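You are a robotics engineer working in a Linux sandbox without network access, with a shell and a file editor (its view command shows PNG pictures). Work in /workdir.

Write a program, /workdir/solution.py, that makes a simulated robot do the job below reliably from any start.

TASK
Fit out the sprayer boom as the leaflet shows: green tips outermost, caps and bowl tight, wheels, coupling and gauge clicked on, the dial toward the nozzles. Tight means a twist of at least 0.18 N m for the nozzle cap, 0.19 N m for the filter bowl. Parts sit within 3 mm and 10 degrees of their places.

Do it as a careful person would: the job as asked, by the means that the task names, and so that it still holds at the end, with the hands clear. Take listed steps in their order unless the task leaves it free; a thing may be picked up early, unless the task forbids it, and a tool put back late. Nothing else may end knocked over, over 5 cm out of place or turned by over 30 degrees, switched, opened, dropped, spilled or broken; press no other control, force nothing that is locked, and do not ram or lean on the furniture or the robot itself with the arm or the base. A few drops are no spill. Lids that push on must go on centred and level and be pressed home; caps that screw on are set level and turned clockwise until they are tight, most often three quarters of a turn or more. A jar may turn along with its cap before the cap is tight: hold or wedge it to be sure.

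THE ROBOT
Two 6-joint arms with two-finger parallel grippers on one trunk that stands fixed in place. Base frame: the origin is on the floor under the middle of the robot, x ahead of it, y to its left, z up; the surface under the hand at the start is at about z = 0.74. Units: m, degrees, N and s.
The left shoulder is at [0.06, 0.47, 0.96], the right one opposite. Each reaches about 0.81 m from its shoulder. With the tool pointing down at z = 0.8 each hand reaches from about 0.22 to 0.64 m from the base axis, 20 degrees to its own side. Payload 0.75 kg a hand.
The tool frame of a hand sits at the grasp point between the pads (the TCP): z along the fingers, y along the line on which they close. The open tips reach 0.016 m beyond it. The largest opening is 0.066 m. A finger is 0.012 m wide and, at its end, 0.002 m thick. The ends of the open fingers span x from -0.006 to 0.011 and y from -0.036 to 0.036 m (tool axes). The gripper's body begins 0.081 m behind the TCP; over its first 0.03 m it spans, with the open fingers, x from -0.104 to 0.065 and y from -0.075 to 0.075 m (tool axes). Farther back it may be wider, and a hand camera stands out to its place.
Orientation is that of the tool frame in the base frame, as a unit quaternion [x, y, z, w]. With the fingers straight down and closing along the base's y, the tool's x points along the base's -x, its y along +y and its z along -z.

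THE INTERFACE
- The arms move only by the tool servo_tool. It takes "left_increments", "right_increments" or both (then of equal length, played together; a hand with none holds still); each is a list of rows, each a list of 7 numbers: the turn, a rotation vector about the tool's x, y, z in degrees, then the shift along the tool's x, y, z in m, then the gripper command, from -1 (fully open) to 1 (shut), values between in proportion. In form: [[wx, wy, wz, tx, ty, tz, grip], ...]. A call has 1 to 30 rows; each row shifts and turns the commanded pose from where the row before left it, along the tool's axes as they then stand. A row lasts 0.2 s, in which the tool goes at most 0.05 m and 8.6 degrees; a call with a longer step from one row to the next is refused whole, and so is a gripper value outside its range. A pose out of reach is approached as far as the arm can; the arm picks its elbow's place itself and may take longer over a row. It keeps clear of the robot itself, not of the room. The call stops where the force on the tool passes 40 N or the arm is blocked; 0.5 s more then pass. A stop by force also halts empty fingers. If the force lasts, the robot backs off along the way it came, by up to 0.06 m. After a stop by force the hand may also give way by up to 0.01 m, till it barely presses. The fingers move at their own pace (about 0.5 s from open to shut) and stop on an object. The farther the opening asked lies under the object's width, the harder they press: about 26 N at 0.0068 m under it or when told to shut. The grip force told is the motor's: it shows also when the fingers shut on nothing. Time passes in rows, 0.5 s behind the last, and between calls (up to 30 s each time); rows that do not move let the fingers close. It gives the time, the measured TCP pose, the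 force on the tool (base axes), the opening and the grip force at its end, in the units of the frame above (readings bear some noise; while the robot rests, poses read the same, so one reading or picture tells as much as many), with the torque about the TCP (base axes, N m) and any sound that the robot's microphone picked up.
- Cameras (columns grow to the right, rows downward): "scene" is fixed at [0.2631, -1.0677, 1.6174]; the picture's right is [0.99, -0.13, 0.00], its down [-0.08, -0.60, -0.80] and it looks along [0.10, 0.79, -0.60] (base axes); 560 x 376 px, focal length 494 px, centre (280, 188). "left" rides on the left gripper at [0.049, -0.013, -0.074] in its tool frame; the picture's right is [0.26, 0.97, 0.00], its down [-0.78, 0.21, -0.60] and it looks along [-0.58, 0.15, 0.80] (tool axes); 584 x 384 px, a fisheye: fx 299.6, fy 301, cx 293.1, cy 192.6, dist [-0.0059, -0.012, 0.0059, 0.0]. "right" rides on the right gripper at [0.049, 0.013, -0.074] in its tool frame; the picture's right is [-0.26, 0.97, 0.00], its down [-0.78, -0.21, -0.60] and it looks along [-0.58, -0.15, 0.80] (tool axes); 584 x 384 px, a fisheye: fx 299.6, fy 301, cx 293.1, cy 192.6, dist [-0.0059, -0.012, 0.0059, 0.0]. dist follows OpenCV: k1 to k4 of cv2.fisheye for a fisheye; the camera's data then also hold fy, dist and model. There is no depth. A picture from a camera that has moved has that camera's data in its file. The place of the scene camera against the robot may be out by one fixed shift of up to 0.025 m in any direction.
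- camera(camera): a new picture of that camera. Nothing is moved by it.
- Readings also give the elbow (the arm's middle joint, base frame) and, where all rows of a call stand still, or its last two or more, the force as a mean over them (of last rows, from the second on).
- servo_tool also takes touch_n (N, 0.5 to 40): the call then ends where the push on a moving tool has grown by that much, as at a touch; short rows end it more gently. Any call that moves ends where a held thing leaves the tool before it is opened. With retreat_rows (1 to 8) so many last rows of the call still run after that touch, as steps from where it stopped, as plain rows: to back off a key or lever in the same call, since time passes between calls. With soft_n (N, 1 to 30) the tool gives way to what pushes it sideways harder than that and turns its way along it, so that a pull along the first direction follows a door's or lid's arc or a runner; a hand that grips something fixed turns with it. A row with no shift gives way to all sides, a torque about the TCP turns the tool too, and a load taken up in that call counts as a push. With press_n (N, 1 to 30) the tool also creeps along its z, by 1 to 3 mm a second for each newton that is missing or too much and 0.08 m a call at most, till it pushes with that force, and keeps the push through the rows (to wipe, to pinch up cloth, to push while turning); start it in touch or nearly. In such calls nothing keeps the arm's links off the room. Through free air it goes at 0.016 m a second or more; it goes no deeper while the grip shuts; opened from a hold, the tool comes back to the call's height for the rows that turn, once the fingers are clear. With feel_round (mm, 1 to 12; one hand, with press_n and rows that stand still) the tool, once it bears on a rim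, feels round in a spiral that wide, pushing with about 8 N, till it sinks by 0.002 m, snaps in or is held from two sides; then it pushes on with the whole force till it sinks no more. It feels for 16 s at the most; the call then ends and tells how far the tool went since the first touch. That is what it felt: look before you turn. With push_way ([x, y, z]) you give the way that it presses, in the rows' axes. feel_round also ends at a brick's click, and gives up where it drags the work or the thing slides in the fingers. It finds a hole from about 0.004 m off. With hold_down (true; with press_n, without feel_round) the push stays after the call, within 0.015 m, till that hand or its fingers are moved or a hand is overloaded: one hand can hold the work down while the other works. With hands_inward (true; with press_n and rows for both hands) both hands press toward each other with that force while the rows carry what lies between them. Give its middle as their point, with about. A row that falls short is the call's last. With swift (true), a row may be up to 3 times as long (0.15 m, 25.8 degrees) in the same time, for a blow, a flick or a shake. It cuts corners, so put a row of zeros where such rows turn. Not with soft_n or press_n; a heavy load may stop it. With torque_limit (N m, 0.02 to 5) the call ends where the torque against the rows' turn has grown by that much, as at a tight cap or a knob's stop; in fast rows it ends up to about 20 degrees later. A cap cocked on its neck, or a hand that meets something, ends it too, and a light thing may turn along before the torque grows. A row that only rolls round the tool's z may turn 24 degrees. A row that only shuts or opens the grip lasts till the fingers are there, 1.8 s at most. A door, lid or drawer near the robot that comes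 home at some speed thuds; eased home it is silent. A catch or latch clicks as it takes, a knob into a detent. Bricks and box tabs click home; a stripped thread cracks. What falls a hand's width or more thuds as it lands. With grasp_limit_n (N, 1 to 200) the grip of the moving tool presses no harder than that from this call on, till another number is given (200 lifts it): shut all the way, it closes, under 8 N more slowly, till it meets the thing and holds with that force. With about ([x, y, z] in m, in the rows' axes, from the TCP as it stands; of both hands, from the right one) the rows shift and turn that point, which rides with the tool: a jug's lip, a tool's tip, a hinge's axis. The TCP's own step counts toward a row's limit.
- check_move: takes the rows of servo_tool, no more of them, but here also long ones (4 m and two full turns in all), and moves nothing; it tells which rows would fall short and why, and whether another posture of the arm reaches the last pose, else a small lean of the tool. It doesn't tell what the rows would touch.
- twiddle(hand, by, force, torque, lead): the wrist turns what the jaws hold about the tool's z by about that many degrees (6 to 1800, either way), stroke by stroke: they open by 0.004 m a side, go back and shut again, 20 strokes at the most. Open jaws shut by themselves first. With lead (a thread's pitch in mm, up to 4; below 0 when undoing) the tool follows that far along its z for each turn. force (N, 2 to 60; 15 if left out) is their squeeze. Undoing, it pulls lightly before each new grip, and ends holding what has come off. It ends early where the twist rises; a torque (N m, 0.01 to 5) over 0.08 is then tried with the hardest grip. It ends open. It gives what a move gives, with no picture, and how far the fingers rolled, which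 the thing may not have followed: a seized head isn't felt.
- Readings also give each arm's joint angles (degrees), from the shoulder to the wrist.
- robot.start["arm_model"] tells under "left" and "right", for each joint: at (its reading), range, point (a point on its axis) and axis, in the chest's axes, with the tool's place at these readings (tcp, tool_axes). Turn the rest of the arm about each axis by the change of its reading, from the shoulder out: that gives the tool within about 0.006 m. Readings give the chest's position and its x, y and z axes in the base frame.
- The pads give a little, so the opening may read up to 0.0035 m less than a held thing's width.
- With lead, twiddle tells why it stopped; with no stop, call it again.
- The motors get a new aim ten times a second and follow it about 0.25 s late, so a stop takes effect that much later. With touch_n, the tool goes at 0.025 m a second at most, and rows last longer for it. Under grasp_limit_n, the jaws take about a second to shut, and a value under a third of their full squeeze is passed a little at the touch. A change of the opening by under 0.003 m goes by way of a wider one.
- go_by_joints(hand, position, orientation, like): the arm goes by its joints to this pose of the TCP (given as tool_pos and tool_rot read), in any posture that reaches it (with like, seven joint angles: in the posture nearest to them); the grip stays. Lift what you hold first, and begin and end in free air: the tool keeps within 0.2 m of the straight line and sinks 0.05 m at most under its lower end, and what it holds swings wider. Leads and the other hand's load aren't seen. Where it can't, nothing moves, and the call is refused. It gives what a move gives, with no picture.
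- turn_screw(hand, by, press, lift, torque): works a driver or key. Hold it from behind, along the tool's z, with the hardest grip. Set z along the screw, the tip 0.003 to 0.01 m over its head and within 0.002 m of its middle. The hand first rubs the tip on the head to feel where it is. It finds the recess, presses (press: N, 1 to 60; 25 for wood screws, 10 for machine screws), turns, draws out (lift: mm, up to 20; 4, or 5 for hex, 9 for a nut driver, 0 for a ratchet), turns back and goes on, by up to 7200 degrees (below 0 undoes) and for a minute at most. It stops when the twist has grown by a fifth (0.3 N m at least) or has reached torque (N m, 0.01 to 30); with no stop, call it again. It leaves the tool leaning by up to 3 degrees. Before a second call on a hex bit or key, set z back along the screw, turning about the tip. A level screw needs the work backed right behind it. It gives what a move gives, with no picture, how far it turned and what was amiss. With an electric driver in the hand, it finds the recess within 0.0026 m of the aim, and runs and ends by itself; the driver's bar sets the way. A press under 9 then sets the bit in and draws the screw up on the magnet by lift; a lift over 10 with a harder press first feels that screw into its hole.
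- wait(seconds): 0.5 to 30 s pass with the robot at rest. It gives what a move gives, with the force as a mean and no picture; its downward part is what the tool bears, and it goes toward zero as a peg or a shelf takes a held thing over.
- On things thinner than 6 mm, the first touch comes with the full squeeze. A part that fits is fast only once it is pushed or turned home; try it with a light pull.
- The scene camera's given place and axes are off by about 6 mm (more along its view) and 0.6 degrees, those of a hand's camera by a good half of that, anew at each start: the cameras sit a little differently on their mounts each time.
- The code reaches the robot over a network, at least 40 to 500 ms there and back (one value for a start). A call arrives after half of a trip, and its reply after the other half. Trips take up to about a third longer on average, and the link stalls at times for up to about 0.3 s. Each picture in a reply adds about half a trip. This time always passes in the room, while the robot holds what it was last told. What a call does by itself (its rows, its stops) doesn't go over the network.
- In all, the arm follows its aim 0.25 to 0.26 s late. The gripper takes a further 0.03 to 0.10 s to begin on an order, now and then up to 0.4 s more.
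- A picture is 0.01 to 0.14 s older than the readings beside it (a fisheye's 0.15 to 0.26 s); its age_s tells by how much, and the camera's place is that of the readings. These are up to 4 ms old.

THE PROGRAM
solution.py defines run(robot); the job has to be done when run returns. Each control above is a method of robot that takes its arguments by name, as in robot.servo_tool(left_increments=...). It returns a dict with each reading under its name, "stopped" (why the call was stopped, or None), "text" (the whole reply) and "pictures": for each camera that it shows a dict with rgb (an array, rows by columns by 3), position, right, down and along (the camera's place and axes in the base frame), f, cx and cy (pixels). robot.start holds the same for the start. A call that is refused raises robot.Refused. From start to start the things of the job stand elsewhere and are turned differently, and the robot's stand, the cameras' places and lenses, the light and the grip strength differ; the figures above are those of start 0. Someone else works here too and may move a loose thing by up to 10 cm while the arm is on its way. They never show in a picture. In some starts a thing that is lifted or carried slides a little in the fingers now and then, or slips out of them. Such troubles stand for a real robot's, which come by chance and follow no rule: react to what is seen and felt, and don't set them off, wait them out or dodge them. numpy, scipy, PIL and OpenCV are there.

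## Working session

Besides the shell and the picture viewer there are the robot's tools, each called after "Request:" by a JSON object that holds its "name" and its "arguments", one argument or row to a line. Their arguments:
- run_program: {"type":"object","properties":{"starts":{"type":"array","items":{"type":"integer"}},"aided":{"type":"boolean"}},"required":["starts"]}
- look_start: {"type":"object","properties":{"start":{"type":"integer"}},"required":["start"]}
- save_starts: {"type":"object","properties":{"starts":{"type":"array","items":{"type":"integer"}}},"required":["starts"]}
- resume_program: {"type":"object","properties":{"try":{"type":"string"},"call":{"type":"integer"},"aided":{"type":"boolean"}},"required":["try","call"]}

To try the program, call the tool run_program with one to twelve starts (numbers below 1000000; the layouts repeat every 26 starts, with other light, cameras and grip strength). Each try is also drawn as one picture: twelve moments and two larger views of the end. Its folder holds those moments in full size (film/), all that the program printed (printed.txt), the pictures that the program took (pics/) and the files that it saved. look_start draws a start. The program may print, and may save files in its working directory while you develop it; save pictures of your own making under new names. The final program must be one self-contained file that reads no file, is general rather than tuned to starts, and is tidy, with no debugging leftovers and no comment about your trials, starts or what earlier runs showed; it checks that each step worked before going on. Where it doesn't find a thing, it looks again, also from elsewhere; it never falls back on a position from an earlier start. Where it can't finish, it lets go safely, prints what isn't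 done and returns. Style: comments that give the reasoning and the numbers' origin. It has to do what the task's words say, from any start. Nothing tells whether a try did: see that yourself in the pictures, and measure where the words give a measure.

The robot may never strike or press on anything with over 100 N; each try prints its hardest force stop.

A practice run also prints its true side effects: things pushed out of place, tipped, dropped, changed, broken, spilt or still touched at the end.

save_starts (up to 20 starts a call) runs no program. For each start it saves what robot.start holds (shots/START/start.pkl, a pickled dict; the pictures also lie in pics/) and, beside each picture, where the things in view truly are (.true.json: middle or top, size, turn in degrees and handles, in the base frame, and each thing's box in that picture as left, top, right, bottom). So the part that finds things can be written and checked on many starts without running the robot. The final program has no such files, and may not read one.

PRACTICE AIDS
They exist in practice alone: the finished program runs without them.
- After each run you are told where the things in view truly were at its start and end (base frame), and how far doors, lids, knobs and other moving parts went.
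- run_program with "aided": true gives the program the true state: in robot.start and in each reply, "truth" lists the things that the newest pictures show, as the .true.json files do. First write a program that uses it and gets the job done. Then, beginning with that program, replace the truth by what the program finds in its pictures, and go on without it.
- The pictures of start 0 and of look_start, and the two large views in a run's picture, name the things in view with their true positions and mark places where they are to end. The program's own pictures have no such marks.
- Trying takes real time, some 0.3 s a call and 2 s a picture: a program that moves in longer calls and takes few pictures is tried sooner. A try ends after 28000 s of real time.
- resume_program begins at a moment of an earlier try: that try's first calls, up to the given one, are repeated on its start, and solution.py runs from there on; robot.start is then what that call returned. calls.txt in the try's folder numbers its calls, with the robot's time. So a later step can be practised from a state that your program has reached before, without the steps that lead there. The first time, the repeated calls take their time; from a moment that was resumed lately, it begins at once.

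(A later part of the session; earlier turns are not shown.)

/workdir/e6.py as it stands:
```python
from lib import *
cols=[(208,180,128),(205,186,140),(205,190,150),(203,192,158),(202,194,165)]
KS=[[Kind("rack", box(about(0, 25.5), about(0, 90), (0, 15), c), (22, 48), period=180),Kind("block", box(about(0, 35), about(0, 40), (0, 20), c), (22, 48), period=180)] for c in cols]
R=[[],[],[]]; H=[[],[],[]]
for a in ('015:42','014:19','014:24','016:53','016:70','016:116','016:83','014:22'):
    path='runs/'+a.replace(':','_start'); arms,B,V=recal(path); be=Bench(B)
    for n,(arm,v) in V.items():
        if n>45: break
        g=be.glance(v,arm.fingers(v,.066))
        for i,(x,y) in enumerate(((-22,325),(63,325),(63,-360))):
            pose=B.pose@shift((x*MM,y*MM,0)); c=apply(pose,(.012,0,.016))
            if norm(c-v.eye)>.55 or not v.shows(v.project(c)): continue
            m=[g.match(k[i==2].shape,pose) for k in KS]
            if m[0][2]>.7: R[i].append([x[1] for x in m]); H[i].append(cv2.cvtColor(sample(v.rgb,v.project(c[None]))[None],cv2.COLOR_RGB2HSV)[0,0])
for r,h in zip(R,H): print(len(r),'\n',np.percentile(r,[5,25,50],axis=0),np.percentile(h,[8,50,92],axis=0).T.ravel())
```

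```bash
cd /workdir && cat src/75_crew.py; cat src/25_parts.py; cat lib.py
```

```text
# ---------------------------------------------------------------- moving about and looking round

class Crew:
    """Both arms at the bench. One works at a time, while the other waits at its side."""

    CRUISE = TABLE_Z + 90 * MM      # above the tallest loose thing, wherever it may have been put
    LOOKOUT = TABLE_Z + 215 * MM    # from here the camera takes in about as much bench as it can make out
    # For calibrating, poses over the bench that between them turn every joint: x, y toward
    # the arm's own side, height over the bench, heading toward that side, and lean.
    POSTURES = ((0.27, 0.1, 0.26, 0, 0), (0.36, 0.0, 0.2, -50, 20), (0.42, 0.2, 0.19, -70, 0),
                (0.5, 0.15, 0.18, -120, 0), (0.46, 0.1, 0.26, 0, 0), (0.42, 0.05, 0.17, -20, 20),
                (0.33, 0.1, 0.19, 20, 0), (0.4, 0.12, 0.15, -45, 10), (0.3, 0.25, 0.26, -20, 0),
                (0.3, -0.05, 0.24, -20, 10), (0.45, 0.3, 0.24, -90, 0))

    def __init__(self, robot):
        self.arms = [Arm(robot, "left"), Arm(robot, "right")]
        self.boom = Boom(self.arms)
        self.bench = Bench(self.boom)
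        self.away = list(self.arms)     # the arms that are not parked
        self.spots, self.outlooks = None, []    # where a thing might be, and from where to look for it

    def relief(self, but=None):
        return Relief(self.bench.fixtures() + self.bench.loose(but))

    def travel(self, arm, goal, load=np.zeros((0, 3)), rest=2):
        """Straight up, across by the joints and straight down. load: points of what the hand holds."""
        for other in [other for other in self.away if other is not arm]:
            self.park(other)
        self.away = [arm]
        self._fly(arm, goal, load, rest)

    def park(self, arm):
        self._fly(arm, frame(facing(0), (0.28, 1.2 * arm.shoulder[1], 1.0)), np.zeros((0, 3)), 0)
        self.away = [other for other in self.away if other is not arm]

    def _fly(self, arm, goal, load, rest):
        far = norm(level((goal - arm.goal)[:3, 3])) > 0.05
        if far:
            arm.touch_up = np.eye(4)
        start = arm.goal
        first, last = arm.angles_for(start), arm.angles_for(goal)
        count = int(max(norm((goal - start)[:3, 3]) / 0.03, abs(last - first).max() / (6 * DEG))) + 1
        shares = (1 - np.cos(np.linspace(0, np.pi, count + 1))) / 2
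        path = [arm.touch_up @ arm.hand_for(first + share * (last - first), arm.error) for share in shares]
        if self.boom.pose is not None:
            relief, points = self.relief(), np.r_[hand_skin(arm.opening), hand_skin(arm.width), load]
            needs = [hand[2, 3] + max(relief.rise(here) + 14 * MM, far * self.CRUISE - here[:, 2].min())
                     for hand in path for here in [apply(hand, points)]]
            if any(need > hand[2, 3] for need, hand in zip(needs, path)):
                path = [raised(hand, max(0, max(needs) - hand[2, 3])) for hand in path]
                path = straight(start, path[0], 20 * MM) + path + straight(path[-1], goal, 20 * MM)
        arm.follow(path, rest)

    def outlook(self, arm, place, heading, lean=0.0):
        """A hand pose at this place, leaning outward as far as its reach asks; None if it is too far."""
        outward = unit(np.cross(place - arm.shoulder, UP))
        for extra in np.arange(0, 30, 4) * DEG:
            hand = frame(rot(outward * extra) @ facing(heading, lean), place)
            if arm.strain(hand) < 0.6:
                return hand
        return None

    def calibrate(self):
        """Each arm looks at the boom in varied postures, which shows the errors of its readings."""
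        views = []
        for arm in self.arms:
            side, mine, used, found = np.sign(arm.shoulder[1]), [], 0, 0
            for x, y, z, heading, lean in self.POSTURES:
                hand = self.outlook(arm, np.array([x, side * y, TABLE_Z + z]), side * heading * DEG, lean * DEG)
                if hand is not None and found < 8:
                    with contextlib.suppress(Trouble):      # the view from where it stops is as good
                        self.travel(arm, hand)
                    mine.append(arm.look())
                    if used or len(mine) >= 3 and arm.find_mount(mine[-3:]):
                        found += sum(self.boom.sight(arm, view) for view in mine[used:])
                        used = len(mine)
            if found < 4:
                raise Trouble(f"the {arm.side} camera does not find the boom")
            views += [(arm, view) for view in mine]
            note('cal', arm.side, found, len(mine), arm.error[:9] / DEG, arm.error[9:] / MM, arm.mount[:3, 3] / MM)  #D
        views = [(view, arm.fingers(view)) for arm, view in views for view in [arm.placed(view)]]
        for view, fingers in views:
            if self.bench.leaflet_edges < 60 and view.shows(view.project(apply(self.boom.pose, 0.22 * EX))):
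                self.bench.find_leaflet(view, fingers)
        return [self.bench.glance(view, fingers) for view, fingers in views]

    def chances(self, view, depth):
        """For each spot of the bench, the chance that a view reveals a thing there."""
        pixels, way = view.project(self.spots), self.spots - view.eye
        seen = view.shows(pixels, 15) & (sample(cv2.erode(np.minimum(depth, 9), np.ones((9, 9))), pixels) > norm(way))
        slant = np.arccos(-unit(way)[:, 2]) / DEG       # from above there is glare; from low down things hide others
        return (seen * np.interp(norm(way), (0.35, Bench.SIGHT), (0.6, 0))
                * np.interp(slant, (12, 25, 50, 65), (0.2, 1, 1, 0.4)))

    def plan_outlooks(self, sample_view):
        """Lists poses all over each arm's reach, with what each would reveal."""
        headings = np.arange(-135, 136, 45) * DEG
        for arm in self.arms:
            for x, y, heading in grid((0.27, 0.37, 0.47, 0.56), np.arange(-0.6, 0.61, 0.12), headings):
                hand = self.outlook(arm, np.array([x, y, self.LOOKOUT]), heading)
                if hand is not None:
                    view = sample_view.moved(hand @ arm.mount)
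                    depth = view.render([arm.fingers(view), *self.bench.fixtures()], 8)[0]
                    self.outlooks.append((arm, hand, self.chances(view, depth)))

    def search(self, unseen, done, lost=(), looks_left=14):
        """Looks from wherever most of the likely spots come into sight, until done() holds."""
        fresh = np.ones(len(self.outlooks))
        for _ in range(looks_left):
            if done():
                break
            effort = [0.6 + norm((hand - arm.goal)[:3, 3]) + 0.4 * (arm not in self.away)
                      for arm, hand, _ in self.outlooks]
            wanted = unseen + sum(8 * (norm(level(self.spots - thing.centre)) < 20 * MM)
                                  for thing in self.bench.things if not thing.sure)
            best = np.argmax(fresh * [chances @ wanted for _, _, chances in self.outlooks] / effort)
            (arm, hand, chances), fresh[best] = self.outlooks[best], 0
            with contextlib.suppress(Trouble):
                self.open_up(arm)
                self.travel(arm, hand)
            self.bench.notice(self.glance(arm), lost)
            unseen *= 1 - chances
            note('  search', arm.side, hand[:2, 3], unseen.mean().round(2), [sum(t.sure and t.kind is k for t in self.bench.things) for k in Bench.KINDS])  #D
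        return done()

    def view(self, arm, others=()):
        """A new view, its colours set by the bench and, near the boom, its place by the boom."""
        view = arm.look()
        self.bench.balance(view, arm.fingers(view))
        if self.boom.near(arm.hand[:3, 3], 90 * MM):
            view = self.boom.touch_up(arm, view, [*others, *self.bench.fixtures()[1:], *self.bench.loose()])
        return view

    def glance(self, arm, others=()):
        view = self.view(arm, others)
        return self.bench.glance(view, arm.fingers(view))

    def over(self, hand):
        """The pose straight over a hand's, at which its fingers are free to open and shut."""
        points = apply(hand, np.concatenate([hand_skin(share * FULL_OPENING) for share in (0, 0.5, 1)]))
        return raised(hand, self.relief().rise(points) + 15 * MM)

    def open_up(self, arm):
        """Has an empty hand open wide with its next move; first lifts it to where that sweeps nothing over."""
        if arm.opening < FULL_OPENING:
            over = self.over(arm.goal)
            if over[2, 3] > arm.goal[2, 3] + 5 * MM:
                arm.go(over, 7 * MM)
            arm.opening = FULL_OPENING

    def stand_back(self, arm, point, near):
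        """Takes the camera to where it sees a point aslant, and from another side than at a pose close by."""
        self.open_up(arm)
        solids, options = self.bench.fixtures() + self.bench.loose(), []
        height, last_eye = max(self.CRUISE + 12 * MM, point[2] + 45 * MM), apply(near, arm.mount[:3, 3])
        for heading in np.arange(0, 360, 20) * DEG:
            hand = self.outlook(arm, level(point - 0.09 * yaw_matrix(heading)[:, 0]) + UP * height, heading)
            if hand is not None:
                view = arm.view.moved(hand @ arm.mount)
                pixels = view.project(point + 8 * MM * np.r_[np.eye(3), -np.eye(3)])
                depths = view.expect(pixels, [arm.fingers(view, FULL_OPENING), *solids])[0]
                hidden = 1 - np.mean(view.shows(pixels, 20) & (depths > norm(point - view.eye) - 30 * MM))
                alike = max(0.0, 1 - angle_between(view.eye - point, last_eye - point) / (30 * DEG))
                way = abs(arm.angles_for(hand) - arm.angles_for(near)).max()
                options.append((arm.strain(hand) + 5 * hidden + 3 * alike + way, hand))
        relief = Relief(solids)
        for _, hand in sorted(options, key=lambda option: option[0]):
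            rise = relief.rise(apply(hand, hand_skin(FULL_OPENING))) + 15 * MM
            if rise < 40 * MM:
                return self.travel(arm, raised(hand, max(0, rise)))
        raise Trouble(f"the {arm.side} camera gets no view")

    def stock(self, kind):
        return [thing for thing in self.bench.things if thing.kind is kind and thing.sure]

    def survey(self):
        """Finds the boom, the parts and what else stands about."""
        glances = self.calibrate()
        xs, ys = np.arange(-0.21, 0.27, 0.015), np.arange(-0.57, 0.58, 0.015)
        self.spots = apply(self.boom.pose, grid(xs, ys, [22 * MM]))
        self.plan_outlooks(glances[0].view)
        unseen = np.ones(len(self.spots))
        for glance in glances:
            self.bench.notice(glance)
            unseen *= 1 - self.chances(glance.view, glance.depth)
        kinds = [seat.kind for seat in SEATS]
        self.search(unseen, lambda: all(len(self.stock(kind)) >= kinds.count(kind) for kind in kinds))


class Kind:
    """A sort of loose thing. Its frame is under its middle as it stands, z up its axis.

    hue: the range of hues (degrees) that gives it away, or None for a dark thing.
    period: the turn about z after which it looks the same again, 0 if it is round.
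    rests: (tilt, spin) in degrees of the other ways in which it can lie.
    pinch: the height at which it is gripped. grips: (spin, width) of each way to grip it.
    """

    def __init__(self, name, pieces, hue, period=0, rests=(), pinch=0, grips=()):
        self.name, self.hue, self.period, self.pinch = name, hue, period * DEG, pinch * MM
        self.shape = Shape(pieces, max(1.5 * MM, Shape(pieces, 2 * MM).radius / 18))
        self.height = self.shape.points[:, 2].max()
        self.grips = [(spin * DEG, width * MM) for spin, width in grips]
        self.round = len(grips) > 20
        self.rests = [self.laid(pitch_matrix(tilt * DEG) @ yaw_matrix(spin * DEG)) for tilt, spin in [(0, 0), *rests]]

    def laid(self, turn):
        """So turned, with its middle over the origin and its lowest point at 0."""
        return frame(turn, -level(turn @ self.shape.centre) - UP * (self.shape.points @ turn[2]).min())

    def yaws(self, rest, step):
        period = self.period if abs(rest[2, 2]) > 0.99 else 2 * np.pi
        return np.linspace(0, period, max(1, round(period / step)), endpoint=False)


def all_round(width):
    return [(spin, width) for spin in range(0, 360, 12)]


def tip_kind(name, colour, hue):
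    profile = [colour, (0, 0), (3.8, 0), (3.8, 5), (10, 5), (10, 7.6), (5.9, 7.6), (5.9, 20.5), (4.3, 22.2),
               (1.1, 22.2), BLACK, (0, 22.2)]
    return Kind(name, lathe(profile), hue, rests=[(107, 0), (39, 0), (180, 0)], pinch=16.5, grips=all_round(11.8))


GREEN_TIP, RED_TIP = tip_kind("green tip", GREEN, (75, 160)), tip_kind("red tip", RED, (-15, 13))
STRAINER = Kind(
    "strainer",
    lathe([BLUE, (0, 0), (7, 0), (7, 3), (6.7, 3), MESH, (6.7, 19.5), BLUE, (6.9, 19.5), (6.9, 26.3), (10.5, 26.3),
           (10.5, 28), (9.9, 28.6), (4.9, 28.6), (35, 65, 120), (4.9, 20), (0, 20)]),
    (195, 235), rests=[(83, 0), (180, 0)], pinch=27.4, grips=all_round(21))
CAP = Kind(
    "cap",
    lathe([(90, 65, 15), (0, 16), (12, 16), (12, 0), YELLOW, (15.5, 0), (15.5, 17.7), (228, 210, 105),
           (14.5, 18.7), (6.5, 18.7), (6.5, 18), (65, 45, 15), (0, 18)])
    + box((15, 20.7), (-1.9, 1.9), (1.8, 17.3), YELLOW) + box((-20.7, -15), (-1.9, 1.9), (1.8, 17.3), YELLOW),
    (39, 68), period=180, rests=[(180, 0), (90, 45), (90, -45)], pinch=11,
    grips=[(side + spin, 31) for side in (0, 180) for spin in range(-42, 43, 14)])     # clear of the wings
SCREEN = Kind(
    "filter screen",
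    lathe([BLACK, (0, 0), (10.9, 0), WHITE, (12.5, 0), (12.5, 4), (14.5, 4), (14.5, 6), (13.5, 6), MESH, (13.5, 48),
           RIM, (14.5, 48), (14.5, 52), (10.9, 52), FINGER, (0, 52)]),
    None, rests=[(90, 0)], pinch=44, grips=all_round(27))
BOWL = Kind(
    "filter bowl",
    lathe([BLACK, (0, 20), (18, 20), (18, 0), SMOKE, (22.3, 0), (22.3, 12), (21.6, 12.5), (21.6, 57), (18, 61),
           (0, 61)]),
    None, rests=[(90, 0), (180, 0)], pinch=47, grips=all_round(43))
WHEEL = Kind(
    "valve wheel",
    lathe([(70, 10, 8), (0, 0), (4, 0), RED, (7.9, 0), (7.9, 12.2)])
    + [piece for lobe in (0, 60, 120) for piece in hull(
        np.array([(i * x, j * y, z) for i in (1, -1) for j in (1, -1) for z in (12.2, 21.4)
                  for x, y in ((16.7, 1.4), (11.85, 6.85))]) @ yaw_matrix(lobe * DEG), RED)],
    (-15, 13), period=60, rests=[(180, 0), (59, 30), (90, 30)], pinch=16.8, grips=all_round(32))
GAUGE = Kind(       # the dial faces its -x
    "gauge",
    lathe([BRASS, (0, 0), (5.7, 0), (5.7, 28)])
    + lathe([FINGER, (0, -11.1), (23.5, -11.1), (25, -9.6), (25, 9.6), (23.5, 11.1), (22.4, 11.1), STEEL, (0, 11.1)],
            (0, 0, 51.3), -EX),
    None, period=360, rests=[(90, 0), (90, 180)], pinch=53, grips=[(0, 50), (180, 50), (90, 22), (270, 22)])
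COUPLING = Kind(
    "coupling",
    lathe([BLACK, (0, 0), (7.3, 0), ORANGE, (13.3, 0), (13.3, 20), (10.7, 20), GREY, (10.7, 26), (7.3, 26), (7.3, 36),
           (5.2, 46), (0, 46)]),
    (12, 31), rests=[(90, 0), (106, 0)], pinch=15, grips=all_round(26.6))
RACK = Kind("rack", box(about(0, 25.5), about(0, 90), (0, 15), WOOD), (22, 64), period=180)
BLOCK = Kind("block", box(about(0, 35), about(0, 40), (0, 20), WOOD), (22, 64), period=180)
import glob,pickle,json,sys,os,time
for f in sorted(glob.glob('/workdir/src/*.py')): exec(compile(open(f).read(),f,'exec'))
np.set_printoptions(suppress=True,linewidth=200,precision=2)
def load(path):
    start,LOG=pickle.load(open(path+'/log.pkl','rb')); return start,LOG
def pic(entry):
    p=list(entry[2]['pictures'].values())[0]; return dict(p,rgb=cv2.imdecode(p['rgb'],1))
def save(name,rgb): cv2.imwrite('/workdir/v/'+name,np.clip(np.asarray(rgb),0,255).astype(np.uint8)[:,:,::-1])
def montage(ims,cols):
    ims=list(ims)+[0*ims[0]]*(-len(ims)%cols)
    return np.vstack([np.hstack(ims[i:i+cols]) for i in range(0,len(ims),cols)])
class Fake:
    def __init__(s,start): s.start=start
def sub(f,a,b):
    s=open(f).read(); assert s.count(a)==1,(f,a,s.count(a)); open(f,'w').write(s.replace(a,b))
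class Replay:
    def __init__(s,start): s.start=start
    def camera(s,camera): return {'text':'','pictures':{camera:s.next}}
def replay_views(path):
    start,LOG=load(path); rb=Replay(start); A={h:Arm(rb,h) for h in('left','right')}; out=[]
    for e in LOG:
        if e[0]=='servo_tool':
            for a in A.values(): a.reply=e[2]; a.tool=a._tool_in(e[2])
        if e[0]=='camera':
            a=A[e[1]['camera']]; rb.next=pic(e); out.append((a,a.look()))
    for a in A.values(): a.reply=start
    return list(A.values()),out
def calibrated(s):
    arms,V=replay_views(f'runs/007_start{s}'); B=Boom(arms); B.pose,c=pickle.load(open(f'runs/007_start{s}/cal.pkl','rb'))
    for a,(e,m) in zip(arms,c): a.error,a.mount=e,m
    return arms,B,[(a,a.placed(v)) for a,v in V[:22]]
def truth(s):
    T={}
    for f in glob.glob(f'/workdir/shots/{s%26}/pics/*.true.json'):
        for t in json.load(open(f))['things']: T[t['name'],tuple(t['centre'])]=t
    return list(T.values())
NAMES={'nozzle strainer':'strainer','green spray tip':'green tip','red spray tip':'red tip','nozzle cap':'cap','pressure gauge':'gauge','hose coupling':'coupling','gauge block':'block'}
def note(*a): pass
def calls(path):
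    start,LOG=load(path); out={};n=0
    for e in LOG:
        if e[0]=='x': out.setdefault(('x',n),[]).append(e); continue
        n+=1; out[n]=e
    return out
def sheet(path,ns,cols=3,name='a.png',scale=1):
    C=calls(path); ims=[]
    for n in ns:
        while C[n][0]!='camera': n-=1
        p=pic(C[n]); im=cv2.resize(p['rgb'],None,fx=scale,fy=scale,interpolation=cv2.INTER_AREA if scale<1 else cv2.INTER_CUBIC)
        cv2.putText(im,str(n),(5,20),0,.6,(255,0,255),2); ims.append(im)
    save(name,montage(ims,cols))
def recal(path):
    arms,V=replay_views(path); B=Boom(arms); C=calls(path); ns=[n for n in C if isinstance(n,int) and C[n][0]=='camera']
    if not os.path.exists(path+'/cal.pkl'):
        for a in arms:
            mine=[v for b,v in V if b is a][:8]; a.find_mount(mine[:3])
            for v in mine: B.sight(a,v)
        pickle.dump((B.pose,[(a.error,a.mount) for a in arms]),open(path+'/cal.pkl','wb'))
    B.pose,c=pickle.load(open(path+'/cal.pkl','rb'))
    for a,(e,m) in zip(arms,c): a.error,a.mount=e,m
    return arms,B,{n:(a,a.placed(v)) for n,(a,v) in zip(ns,V)}
def overlay(v,solids,scale=1.5):
    im=cv2.resize(np.clip(v.rgb,0,255).astype(np.uint8),None,fx=scale,fy=scale,interpolation=cv2.INTER_CUBIC)
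    for sh,po in solids:
        P=apply(po,sh.edges(apply(inv(po),v.eye))[0]); px=v.project(P); k=v.shows(px); P,px=P[k],px[k]
        if len(P):
            for p in px[v.expect(px,[(sh,po)])[0]>norm(P-v.eye)-.5*MM]: im[int((p[1]+.5)*scale),int((p[0]+.5)*scale)]=(0,255,0)
    return im
def kept(path,name):
    C=calls(path); out=[]
    for k in C:
        if isinstance(k,tuple):
            for e in C[k]:
                if e[2][0][0]==name:
                    n=k[1]; cands=[m for m in range(n,n-8,-1) if m in C and C[m][0]=='camera']
                    m=cands[1] if (len(C[k])>1 and e is C[k][0]) else cands[0]
                    out.append((m,View(pic(C[m]),e[1]),e[2][0][1]))
    return out
def crop(v,solids,c,r,size=260,label=''):
    "upright zoom round point c (r = width in m) with the visible model edges as dots"
    mid=v.project(c); k=size/(300*r/norm(c-v.eye))
    im=cv2.warpAffine(np.clip(v.rgb,0,255).astype(np.uint8),np.array([[-k,0,size/2+k*mid[0]],[0,-k,size/2+k*mid[1]]]),(size,size),flags=cv2.INTER_CUBIC)
    for i,(sh,po) in enumerate(solids):
        P=apply(po,sh.edges(apply(inv(po),v.eye))[0]); px=v.project(P); ok=v.shows(px); P,px=P[ok],px[ok]
        if len(P):
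            for p in px[v.expect(px,solids)[0]>norm(P-v.eye)-.5*MM]: cv2.circle(im,tuple(np.round(size/2-k*(p-mid)).astype(int).tolist()),1,[(0,255,0),(0,255,255)][i>0],-1)
    cv2.putText(im,label,(3,14),0,.5,(255,0,255),1); return im
def held_cases(path):
    "each Hold.look of a run: call, kind, view, arm, width, prior and fitted pose in the hand, true tilt, boom"
    arms,B,V=recal(path); C=calls(path); K={k.name:k for k in Bench.KINDS}; out=[]
    vec=lambda tag,b: np.array([float(x) for x in re.search(tag+r' \[([^]]*)\]',b).group(1).split()])
    for b in open(path+'/note.txt'):
        if ' held ' in b and 'dfoot' in b:
            n=int(b[1:b.index(']')]); e=C['x',n][0]; arm,v=V[n]; v=v.moved(e[1]); hand=e[1]@inv(arm.mount); new=inv(hand)@e[2][0][1]
            old=frame(rot(vec('drot',b)*DEG).T@new[:3,:3],new[:3,3]-vec('dfoot',b)*MM); t=re.search(r'tilt (\d+)',b)
            out.append((n,K[e[2][0][0]],v,arm,float(re.search(r' w ([\d.]+)',b).group(1))*MM,old,new,int(t.group(1)) if t else -1,B))
    return out
```

```bash
cd /workdir; cat build.sh; cat exp/e6.py; ls exp; cat edit.py; head -70 runs/021_start17632/calls.txt | cut -c1-150; ls runs/021_start17632/pics | head -70
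```

```text
#!/bin/bash
# build.sh exp/eN.py -> dev build; build.sh final -> clean build
cd /workdir
if [ "$1" = final ]; then cat src/*.py | grep -v '#D$' > solution.py; else cat src/*.py exp/rec.py $1 > solution.py; fi
python3 -m py_compile solution.py && wc -l solution.py
base0.py
base1.py
e1.py
e2.py
e3.py
e4.py
e5.py
e6.py
e7.py
rec.py
def sub(f,a,b):
    s=open(f).read(); assert s.count(a)==1,(f,a,s.count(a)); open(f,'w').write(s.replace(a,b))
def span(f,a,b,new):
    "replace from a up to (not including) b; b None = end"
    s=open(f).read(); assert s.count(a)==1,(f,a,s.count(a)); i=s.index(a); j=s.index(b,i+1) if b else len(s); open(f,'w').write(s[:i]+new+s[j:])
import glob
G,M,P,V,A,B,BE=[glob.glob('/workdir/src/%d*'%n)[0] for n in(10,20,25,30,40,50,60)]
PL,J='/workdir/src/70_plan.py','/workdir/src/80_job.py'

C='/workdir/src/75_crew.py'
1 3.2 s servo_tool
2 5.1 s servo_tool
3 5.3 s camera
4 9.1 s servo_tool
5 9.3 s camera
6 12.3 s servo_tool
7 12.4 s camera
8 19.6 s servo_tool
9 19.8 s camera
10 26.7 s servo_tool
11 26.9 s camera
12 30.1 s servo_tool
13 30.3 s camera
14 34.1 s servo_tool
15 34.3 s camera
16 39.0 s servo_tool
17 39.2 s camera
18 45.1 s servo_tool
19 50.5 s servo_tool
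20 50.6 s camera
21 54.5 s servo_tool
22 54.6 s camera
23 57.7 s servo_tool
24 57.9 s camera
25 63.9 s servo_tool
26 64.1 s camera
27 71.5 s servo_tool
28 71.6 s camera
29 75.1 s servo_tool
30 75.2 s camera
31 79.4 s servo_tool
32 79.6 s camera
33 84.4 s servo_tool
34 84.6 s camera
35 115.6 s servo_tool
36 115.8 s camera
37 120.1 s servo_tool
38 120.3 s camera
39 124.2 s servo_tool
40 124.3 s camera
41 130.2 s servo_tool
42 130.4 s camera
43 134.2 s servo_tool
44 139.2 s servo_tool
45 139.4 s camera
46 143.6 s servo_tool
47 143.8 s camera
48 147.8 s servo_tool
49 148.0 s camera
50 155.4 s servo_tool
51 156.3 s servo_tool
52 156.5 s camera
53 160.6 s servo_tool
54 160.7 s camera
55 167.8 s servo_tool
56 172.7 s servo_tool
57 172.8 s camera
58 180.1 s servo_tool
59 186.8 s servo_tool
60 187.7 s servo_tool
61 187.8 s camera
62 195.2 s servo_tool
63 200.5 s servo_tool
64 200.7 s camera
65 203.2 s servo_tool
66 203.4 s camera
67 207.2 s servo_tool
68 207.3 s camera
69 241.5 s servo_tool
70 247.4 s servo_tool
000_left.json
000_left.png
000_right.json
000_right.png
000_scene.json
000_scene.png
004_left.json
004_left.png
006_left.json
006_left.png
009_left.json
009_left.png
012_left.json
012_left.png
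015_left.json
015_left.png
017_left.json
017_left.png
020_left.json
020_left.png
022_left.json
022_left.png
028_right.json
028_right.png
030_right.json
030_right.png
033_right.json
033_right.png
036_right.json
036_right.png
039_right.json
039_right.png
041_right.json
041_right.png
044_right.json
044_right.png
046_right.json
046_right.png
050_right.json
050_right.png
052_right.json
052_right.png
055_right.json
055_right.png
057_right.json
057_right.png
061_left.json
061_left.png
064_left.json
064_left.png
066_left.json
066_left.png
070_left.json
070_left.png
072_left.json
072_left.png
076_left.json
076_left.png
081_left.json
081_left.png
085_right.json
085_right.png
087_right.json
087_right.png
090_right.json
090_right.png
094_left.json
094_left.png
096_left.json
096_left.png
```

```bash
cd /workdir && cat src/70_plan.py
```

```text
# ---------------------------------------------------------------- keeping clear

def skin(corners, spacing):
    """Points all over the convex hull of some corners, given in mm."""
    corners, points = np.array(list(corners), float), []
    for a, b, c in corners[ConvexHull(corners).simplices]:
        shares = grid(*[np.linspace(0, 1, int(2 * norm(side) / spacing) + 2) for side in (b - a, c - a)])
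        points.append(a + shares[shares.sum(1) < 1.001] @ [b - a, c - a])
    points = np.concatenate([corners, *points])
    thinned = np.unique((points / spacing).round(), axis=0, return_index=True)[1]
    return points[np.union1d(thinned, range(len(corners)))] * MM


# The hand as seen from the side: a finger with its knuckle; the rail, the camera, the bracket and the wrist.
FINGER_CORNERS = FINGER_WEDGE + [(x, y, z) for y in (5, 30) for x, z in ((-27, -68), (25, -68), (-20, -95), (15, -95))]
FINGER_SKIN, FINE_FINGER_SKIN = skin(FINGER_CORNERS, 5), skin(FINGER_CORNERS, 2)
BODY_SKIN = np.concatenate([skin(itertools.product(*sides), 14) for sides in (
    ((-25, 18), (-77, 77), (-92, -125)), ((18, 66), (-25, 25), (-84, -112)),
    ((-113, -25), (-26, 26), (-118, -168)), ((-40, 35), (-35, 35), (-105, -250)))])


def hand_skin(opening, finger=FINGER_SKIN):
    finger = finger + EY * opening / 2
    return np.concatenate([finger, finger * [1, -1, 1], BODY_SKIN])


class Relief:
    """The heights of all that is on the bench. A hand that is above them can also go straight up."""

    CELL, CORNER, SIZE = 1.5 * MM, np.array([0.1, -0.9]), np.array([600, 1200])
    MARGINS = 0, 1, 2, 3, 4, 6, 8       # in cells
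    patches = {}

    def __init__(self, solids):
        heights = np.full(self.SIZE, TABLE_Z, np.float32)
        heights[:self._cells(np.array([0.18, 0]))[0]] = 0.85      # the stand that bears the arms
        for shape, pose in solids:
            key = shape, pose.tobytes()
            if key not in self.patches:
                self.patches[key] = self._patch(shape, pose)
            cells, tops = self.patches[key]
            heights[cells] = np.maximum(heights[cells], tops)
        # Heights are known better than places, so a margin counts only a third upward.
        self.maps = np.stack([cv2.dilate(heights, cv2.getStructuringElement(cv2.MORPH_ELLIPSE, (2 * n + 1,) * 2))
                              + np.float32(n * self.CELL / 3) for n in self.MARGINS], -1)

    def _cells(self, points):
        return np.clip(np.round((points[..., :2] - self.CORNER) / self.CELL).astype(int), 0, self.SIZE - 1)

    def _patch(self, shape, pose):
        outline = self._cells(apply(pose, shape.points))
        cells = grid(*(np.arange(low, high + 1) for low, high in zip(outline.min(0), outline.max(0))))
        eye = apply(pose, shape.centre) + 30 * UP
        rays = unit(np.c_[self.CORNER + cells * self.CELL, np.full(len(cells), TABLE_Z)] - eye)
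        batches = np.array_split(rays @ pose[:3, :3], len(rays) // 4000 + 1)    # all at once would take too much memory
        depths = np.concatenate([shape.cast(apply(inv(pose), eye), batch)[0] for batch in batches])
        return tuple(cells.T), eye[2] + depths * rays[:, 2]

    def clearance(self, points):
        """The widest margin that these points all keep; below 0 if they touch something."""
        kept = (points[:, 2:] > self.maps[tuple(self._cells(points).T)]).all(0).sum()
        return (-1, *self.MARGINS)[kept] * self.CELL

    def rise(self, points, margin=12 * MM):
        """How far the points have to go up to keep a margin."""
        return (self.maps[(*self._cells(points).T, self.MARGINS.index(round(margin / self.CELL)))] - points[:, 2]).max()


class FineRelief(Relief):
    """The same for tight spots: finer, over the 0.3 m round a point."""

    CELL, SIZE = 0.5 * MM, np.array([600, 600])
    MARGINS = 0, 2, 3, 4, 5, 6, 7, 8, 10, 12, 16

    def __init__(self, solids, middle):
        self.CORNER, self.patches = middle[:2] - self.SIZE * self.CELL / 2, {}
        super().__init__(solids)


# ---------------------------------------------------------------- planning a part's way

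SPARE = 8 * MM      # of opening, on the way in and out

Grasp = collections.namedtuple("Grasp", "pose width opening")       # pose: the hand's, in the part's frame
Move = collections.namedtuple("Move", "cost arm grasp end")         # end: the part's pose, or None for anywhere
NO_MOVE = Move(np.inf, None, None, None)


def cheapest(moves):
    return min(moves, key=lambda move: move.cost)


def between_fingers(points, margin):
    """Which points, given in the hand's frame, the closing fingers would sweep over or come near."""
    x, _, z = points.T
    return (z < margin) & (x > 0.35 * z - 5 * MM - margin) & (x < 5 * MM - 0.2 * z + margin)


@functools.lru_cache(None)
def surface(kind):
    """Points of a part's outlines from all sides."""
    outlines = [kind.shape.edges(yaw_matrix(a * DEG)[:, 0])[0] for a in range(0, 180, 20)]
    return np.unique(np.concatenate(outlines), axis=0)


@functools.lru_cache(None)
def pinch_pose(kind, pitch):
    """A hand that pinches a part across its axis, pitched about the line between the pads.

    It moves up the axis as far as it must to clear a flange; None if that takes it off the part.
    A lying part's flange gets a wider berth, most of all on the far side from the camera, whose depth is least sure.
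    """
    flange = kind.shape.points[kind.round & (abs(kind.shape.points[:, 1]) > kind.grips[0][1] / 2 + 1.5 * MM)]
    lying = abs(pitch) > 50 * DEG
    depth = 3.2 * MM if lying else 4.5 * MM     # there is less room under a lying part's middle
    berth = 4.5 * MM if lying and pitch < 0 else 2.2 * MM
    for height in np.arange(kind.pinch + 2.5 * MM * (lying and len(flange) > 0), kind.height + 0.5 * MM, 0.5 * MM):
        pose = frame(facing(0, pitch), UP * height) @ shift(UP * depth)
        if not between_fingers(apply(inv(pose), flange), berth).any():
            return pose
    return None


def pose_cost(arm, relief, hand, points, overtravel=0.0):
    """What speaks against working at a pose: strain there and on the way up, a tight squeeze, a strong lean."""
    cost = arm.strain(raised(hand, -overtravel))
    if cost < np.inf:
        cost = max(cost, arm.strain(raised(hand, 40 * MM)))
    if cost == np.inf:
        return cost
    clearance = relief.clearance(apply(hand, points))
    if clearance <= 0:
        return np.inf if clearance < 0 else 20.0
    # Lamps mirror in what the camera sees from straight above, and wash its colours out.
    glare = max(0.0, 1 - angle_between(hand[:3, :3] @ arm.mount[:3, 3], UP) / (27 * DEG))
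    return cost + (4 * MM / clearance) ** 2 + (angle_between(hand[:3, 2], -UP) / (38 * DEG)) ** 3 + 0.7 * glare


class Choices:
    """The cost of each grasp, by grip and pitch, on a part at a pose."""

    PITCHES = np.r_[np.arange(-48, 49, 6), np.arange(55, 160, 7), -np.arange(55, 160, 7), 180] * DEG

    def __init__(self, arm, relief, kind, pose, grips=None, overtravel=0.0, letdowns=()):
        self.arm, self.kind, self.pose, self.grips = arm, kind, pose, grips or kind.grips
        self.costs = np.full((len(self.grips), len(self.PITCHES)), np.inf)
        possible = [pinch_pose(kind, pitch) is not None for pitch in self.PITCHES]
        for i, (spin, width) in enumerate(self.grips):
            points = hand_skin(width + SPARE)
            downward = np.cos(self.PITCHES) * pose[2, 2] - np.sin(self.PITCHES) * (pose[2, :3] @ yaw_matrix(spin)[:, 0])
            if abs(pose[2, :3] @ yaw_matrix(spin)[:, 1]) < 0.25:    # both fingers at about one height
                for j in np.flatnonzero((downward > np.cos(80 * DEG)) & possible):
                    hand = pose @ self.grasp(i, j).pose
                    self.costs[i, j] = pose_cost(arm, relief, hand, points, overtravel) + distaste(hand, letdowns)

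    def grasp(self, i, j):
        spin, width = self.grips[i]
        return Grasp(frame(yaw_matrix(spin)) @ pinch_pose(self.kind, self.PITCHES[j]), width, width + SPARE)

    def move_to(self, places, any_spin):
        """The best way to take the part to other choices' pose with one grasp.

        If it may end turned anyhow about its axis, the two ends need only share their pitch.
        """
        costs = self.costs + (places.costs.min(0) if any_spin else places.costs)
        i, j = np.unravel_index(costs.argmin(), costs.shape)
        hand = places.pose @ places.grasp(places.costs[:, j].argmin() if any_spin else i, j).pose
        return Move(costs[i, j], self.arm, self.grasp(i, j), hand @ inv(self.grasp(i, j).pose))


def distaste(hand, letdowns):
    """A cost for being like grasps that have failed, so that the next try differs."""
    return sum(4 * max(0.0, 1 - norm(rotvec(hand @ inv(other))) / (50 * DEG))
               for other in letdowns if norm((hand - other)[:3, 3]) < 15 * MM)


def free_spots(bench, relief, cost, count):
    """The cheapest places apart from each other, with 35 mm of bare bench all round."""
    places = apply(bench.boom.pose, grid(np.arange(-0.165, 0.15, 0.015), np.arange(-0.54, 0.55, 0.015), [0]))
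    around = grid(*[np.array([-22, 0, 22]) * MM] * 2, [6 * MM])
    chosen = []
    for place in sorted(places, key=cost):
        apart = len(chosen) < count and all(norm(place - other) > 0.07 for other in chosen + bench.bumps)
        if apart and relief.rise(place + around) < 0:
            chosen.append(place)
    return chosen


class Planner:
    """Plans a part's next move: to its seat if one grasp will do, else to a free spot on the way there.

    Setting a part down lets the other hand take over, and lets a fallen part be stood up in stages.
    """

    RELAY = 1.5     # the cost of setting a part down
    STAGES = 4      # each stands a part up by about 40 degrees at least, and one may go to changing hands

    def __init__(self, arms, bench, thing, seat):
        self.arms, self.bench, self.thing, self.kind = arms, bench, thing, thing.kind
        self.relief, self.any_spin = Relief(bench.fixtures() + bench.loose(thing)), seat.any_spin
        grips = [(spin * DEG, self.kind.grips[0][1]) for spin in range(0, 360, 12)] if self.any_spin else None
        sunk = bench.ground(thing.centre) - apply(thing.pose, self.kind.shape.points)[:, 2].min()
        self.start = raised(thing.pose, sunk if 0 < sunk < 5 * MM else 0)
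        self.picks = [Choices(arm, self.relief, self.kind, self.start, letdowns=bench.letdowns) for arm in arms]
        home = seat.pose(bench.boom.pose)
        self.places = [Choices(arm, self.relief, self.kind, home, grips, seat.overtravel) for arm in arms]
        if seat.joint == SCREWED:       # the hand needs room to turn: 24 degrees either way, better 60
            for places in self.places:
                turned = np.array([np.roll(places.costs, steps, 0) for steps in range(-5, 6)])
                places.costs = (turned[3:8].max(0) + np.minimum(turned, 12).mean(0)) / 2
        self.direct = cheapest(a.move_to(b, self.any_spin) for a, b in zip(self.picks, self.places))

    def choices(self, pose):
        return [Choices(arm, self.relief, self.kind, pose) for arm in self.arms]

    def in_place(self):
        """The best move for a part that is on its seat already, and so keeps its spin."""
        for picks, places in zip(self.picks, self.places):
            for i, (spin, _) in enumerate(picks.grips if self.any_spin else ()):
                step = round((spin + rotvec(inv(places.pose) @ self.start)[2]) / (12 * DEG)) % len(places.grips)
                picks.costs[i] += places.costs[step]
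        return cheapest(a.move_to(b, self.any_spin) for a, b in zip(self.picks, self.places))

    def stations(self, rests):
        """Both hands' choices on the part, resting in these ways between the arms or near where it is."""
        def reaches(place):
            return np.array([norm(place - arm.shoulder) for arm in self.arms])

        spots = free_spots(self.bench, self.relief, lambda place: reaches(place).max() + max(0, 0.32 - place[0]), 3)
        spots += free_spots(self.bench, self.relief,
                            lambda place: norm(place - self.thing.centre) + abs(reaches(place) - 0.5).min(), 2)
        return [self.choices(upright(*spot[:2], yaw) @ rest)
                for spot in spots for rest in rests for yaw in self.kind.yaws(rest, 45 * DEG)]

    def relay(self, stations):
        """The first move of the best way by some of these stations, with the cost of the whole way.

        The costs are indexed by station, arm, grip and pitch. Each round of the loop allows one more stop.
        """
        leaving = np.array([[choices.costs for choices in station] for station in stations])
        arriving = leaving.min(2, keepdims=True) if self.kind.round else leaving
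        onward = np.array([places.costs.min(0, keepdims=True) if self.any_spin else places.costs
                           for places in self.places])
        for _ in range(self.STAGES):
            remaining = self.RELAY + (leaving + onward).min((1, 2, 3), keepdims=True)
            onward = np.minimum(onward, (arriving + remaining).min(0))
        return cheapest(move._replace(cost=rest + move.cost) for rest, station in zip(remaining.flat, stations)
                        for a, b in zip(self.picks, station) for move in [a.move_to(b, self.kind.round)])

    def pinch(self, arm, relief, finger, way):
        """A move that pinches the part anyhow: high or low on it, shallow, off centre, askew or end to end.

        way: the hand's lean about x and y and its heading; the pinch's height on the part, offset and depth.
        """
        turn, (height, aside, depth) = rot([*way[:2], 0]) @ facing(way[2]), way[3:]
        hand = frame(turn, apply(self.start, UP * height)) @ shift((aside, 0, depth))
        points = apply(inv(hand) @ self.start, surface(self.kind))
        surely, maybe = (points[between_fingers(points, margin), 1] for margin in (-2 * MM, 1.5 * MM))
        if len(surely) == 0 or np.ptp(maybe) > FULL_OPENING - 6 * MM:
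            return NO_MOVE
        hand, opening = hand @ shift(EY * (maybe.min() + maybe.max()) / 2), np.ptp(maybe) + 5 * MM
        unsure = (np.ptp(maybe) - np.ptp(surely)) / MM + (aside / (3 * MM)) ** 2 + 2 * MM / depth
        cost = (pose_cost(arm, relief, hand, hand_skin(opening, finger)) + distaste(hand, self.bench.letdowns)
                + self.skew(turn) ** 2 + unsure)
        return Move(cost, arm, Grasp(inv(self.start) @ hand, None, opening), None)

    def skew(self, turn):
        """How far a hand is from square to the part; 1 is tolerable.

        The pads square the part up, which may tip a standing one but only swings a lying one round.
        """
        tolerable = (7 if self.thing.standing else 22) * DEG
        return abs(wrap(angle_between(turn[:, 1], self.start[:3, 2]), 90 * DEG)) / tolerable

    def rescue(self):
        """The safest move that just gets the part out: the best few pinches of a grid, refined in a finer relief."""
        steps = np.array([7 * DEG, 7 * DEG, 10 * DEG, 0.2 * self.kind.height, 2.5 * MM, 2.5 * MM])
        turns = [(way, rot([*way[:2], 0]) @ facing(way[2]))
                 for way in grid(range(-9, 10), range(-9, 10), range(36)) * steps[:3] if norm(way[:2]) < 65 * DEG]
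        spots = grid((1.5, 2.5, 3.5, 4.5), (-1, 0, 1), (0.6, 1.6)) * steps[3:]
        ways = [(arm, np.r_[way, spot]) for way, turn in turns if self.skew(turn) < 2
                for arm in self.arms if arm.strain(frame(turn, self.thing.centre)) < np.inf for spot in spots]
        fine = FineRelief(self.bench.fixtures() + self.bench.loose(self.thing), self.thing.centre), FINE_FINGER_SKIN
        for model, count in ((self.relief, FINGER_SKIN), 1500), (fine, 12):
            ways = sorted(ways, key=lambda entry: self.pinch(entry[0], *model, entry[1]).cost)[:count]
        moves, chance = [NO_MOVE], np.random.default_rng(0)
        for arm, way in ways:
            moves.append(self.pinch(arm, *fine, way))
            for _ in range(250):
                other = way + steps * chance.normal(0, 0.3, 6)
                other[3:] = np.clip(other[3:], spots.min(0), spots.max(0))
                move = self.pinch(arm, *fine, other)
                if move.cost < moves[-1].cost:
                    way, moves[-1] = other, move
        return cheapest(moves)

    def best(self):
        """The next move; it is self.direct if it ends at the seat."""
        move, stations = self.direct, []
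        lying = [rest for rest in self.kind.rests[1:] if rest[2, 2] > -0.9 and not self.thing.standing]
        for good_enough, rests in ((self.RELAY + 1, self.kind.rests[:1]), (6, lying)):
            if move.cost > good_enough and rests:
                stations += self.stations(rests)
                move = cheapest([move, self.relay(stations)])
        afterward = 5 if self.thing.standing else 10    # about what is still to do after a rescue
        if move.cost > afterward + 2:
            rescue = self.rescue()
            move = cheapest([move, rescue._replace(cost=rescue.cost + afterward)])
        return move


# ---------------------------------------------------------------- the leaflet's steps

LOOSE, SCREWED, CLICKED = "loose", "screwed", "clicked"


class Seat:
    """A part's place on the boom, in mm, with the heights of its foot as it meets its mate,
    when the hand has slid it on as far as it goes without force, and when it is home."""

    SLACK = 2.5 * MM

    def __init__(self, kind, x, y, joint, mouth, slid, home):
        self.kind, self.joint, self.any_spin = kind, joint, kind is not GAUGE
        self.place, self.depth, self.proud = np.array([x, y, home]) * MM, (mouth - home) * MM, (slid - home) * MM
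        # The most turn that it can take: the threads run half a turn and three turns, and may take a turn to catch.
        self.thread = {CAP: 700, BOWL: 1900}.get(kind, 0) * DEG
        self.overtravel = 15 * MM if joint == CLICKED else 0.0      # the soft arm presses by being aimed lower
        self.name = f"{kind.name} at {y} mm along the boom"

    def pose(self, boom):
        return boom @ shift(self.place)

    def has(self, boom, pose, height):
        """Whether a part at this pose is on the seat's axis, rightly turned, and no more than a height from home.

        The task allows 3 mm and 10 degrees; a little is kept back for the error of the pictures.
        """
        off = inv(self.pose(boom)) @ pose
        turn = angle_between(off[:3, 2], UP) if self.any_spin else norm(rotvec(off))
        return norm(off[:2, 3]) < self.SLACK and off[2, 3] < height + self.SLACK and turn < 8 * DEG

    @property
    def under(self):
        """The seat of the part that this one covers, if any."""
        return [seat for seat in SEATS[:SEATS.index(self)] if (seat.place[:2] == self.place[:2]).all()][-1:]


# The fingers meet the nozzle's rim before a strainer is home; it drops the rest of the way.
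SEATS = ([Seat(STRAINER, NOZZLE_X, y, LOOSE, 74, 56, 48) for y in NOZZLE_YS]
         + [Seat(GREEN_TIP if abs(y) > 100 else RED_TIP, NOZZLE_X, y, LOOSE, 77, 72, 72) for y in NOZZLE_YS]
         + [Seat(CAP, NOZZLE_X, y, SCREWED, 79.5, 66, 64) for y in NOZZLE_YS]
         + [Seat(SCREEN, FEED_X, FILTER_Y, LOOSE, 60.4, 48, 48), Seat(BOWL, FEED_X, FILTER_Y, SCREWED, 100, 54, 48)]
         + [Seat(WHEEL, VALVE_X, y, CLICKED, 69.7, 59.5, 57) for y in VALVE_YS]
         + [Seat(GAUGE, FEED_X, SOCKET_Y, CLICKED, 67.2, 51.5, 50),
            Seat(COUPLING, FEED_X, PLUG_Y, CLICKED, 71.9, 60, 52)])
```

```bash
cd /workdir && cat exp/rec.py; cat runs/021_start17632/pics/094_left.json; ls runs/021_start17632/pics/*.png | sed -n 32,60p | xargs -n1 basename | tr '\n' ' '; sed -n 68,100p runs/021_start17632/calls.txt | tr '\n' ';'
```

```text
import pickle, time, traceback
LOG=[]
np.set_printoptions(suppress=True,linewidth=220,precision=2)
OUT=open('note.txt','w')
def note(*a): print('[%d]'%sum(1 for x in LOG if x[0]!='x'),*[str(round(x,2) if isinstance(x,float) else x).replace('np.float64','').replace('np.float32','') for x in a],file=OUT,flush=True)
class Rec:
    def __init__(s,robot): s._r=robot; s.start=robot.start; s.Refused=robot.Refused
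    def __getattr__(s,n):
        def f(**k):
            r=getattr(s._r,n)(**k); c=dict(r)
            c['pictures']={c_:dict(p,rgb=cv2.imencode('.jpg',np.asarray(p['rgb']),[1,97,cv2.IMWRITE_JPEG_SAMPLING_FACTOR,cv2.IMWRITE_JPEG_SAMPLING_FACTOR_444])[1]) for c_,p in r.get('pictures',{}).items()}
            LOG.append((n,k,c))
            ex=[l for l in r['text'].split('\n') if not l.startswith(('left_','right_','chest','time_s','taken','stops so far','left joints allow','right joints allow'))]
            if ex: note('   !',' | '.join(ex)[:330])
            return r
        return f
main=run
def run(robot):
    t=time.time()
    try: main(Rec(robot))
    except Exception: note(traceback.format_exc()); print(traceback.format_exc()[-500:])
    finally:
        note('real',round(time.time()-t),'cpu',round(time.process_time())); pickle.dump((robot.start,LOG),open('log.pkl','wb'))
def keep(view,thing): LOG.append(('x',view.pose,[(thing.kind.name,thing.pose)],view.angles))
def true(p):
    T=[e for e in LOG if e[0]=='camera'][-1][2].get('truth')
    if not T: return ''
    t=min(T,key=lambda t:norm(t['centre']-p))
    return 'TRUE %s z%s tilt %d yaw %d'%(np.round((t['centre']-p)/MM,1),np.round((np.array(t['foot_top_z'])-TABLE_Z)/MM),t['tilt'],t['yaw']) if norm(t['centre']-p)<.03 else 'TRUE none'
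{"position": [0.3525, 0.08, 0.9229], "right": [0.4033, 0.9146, 0.0295], "down": [0.7277, -0.3402, 0.5956], "along": [0.5547, -0.2188, -0.8027], "f": 299.6, "cx": 293.1, "cy": 192.6, "fy": 301.0, "dist": [-0.0059, -0.012, 0.0059, 0.0], "model": "fisheye", "age_s": 0.186}087_right.png 090_right.png 094_left.png 096_left.png 099_left.png 1001_right.png 1003_right.png 1005_right.png 1009_right.png 1011_right.png 1018_right.png 101_left.png 1020_right.png 1035_right.png 1038_right.png 1040_right.png 1045_right.png 1047_right.png 104_left.png 1057_left.png 1059_left.png 1065_left.png 1067_left.png 106_left.png 1083_left.png 109_left.png 111_left.png 114_left.png 116_left.png 68 207.3 s camera;69 241.5 s servo_tool;70 247.4 s servo_tool;71 247.6 s camera;72 251.1 s servo_tool;73 251.3 s camera;74 285.0 s servo_tool;75 285.2 s camera;76 289.5 s servo_tool;77 289.6 s camera;78 323.4 s servo_tool;79 323.6 s camera;80 328.0 s servo_tool;81 328.2 s camera;82 361.9 s servo_tool;83 362.1 s camera;84 366.5 s servo_tool;85 366.7 s camera;86 400.5 s servo_tool;87 400.6 s camera;88 404.9 s servo_tool;89 405.1 s camera;90 438.2 s servo_tool;91 438.3 s camera;92 442.3 s servo_tool;93 442.4 s camera;94 445.2 s servo_tool;95 446.9 s servo_tool;96 447.9 s servo_tool;97 449.8 s servo_tool;98 450.0 s camera;99 455.2 s servo_tool;100 455.4 s camera;
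```

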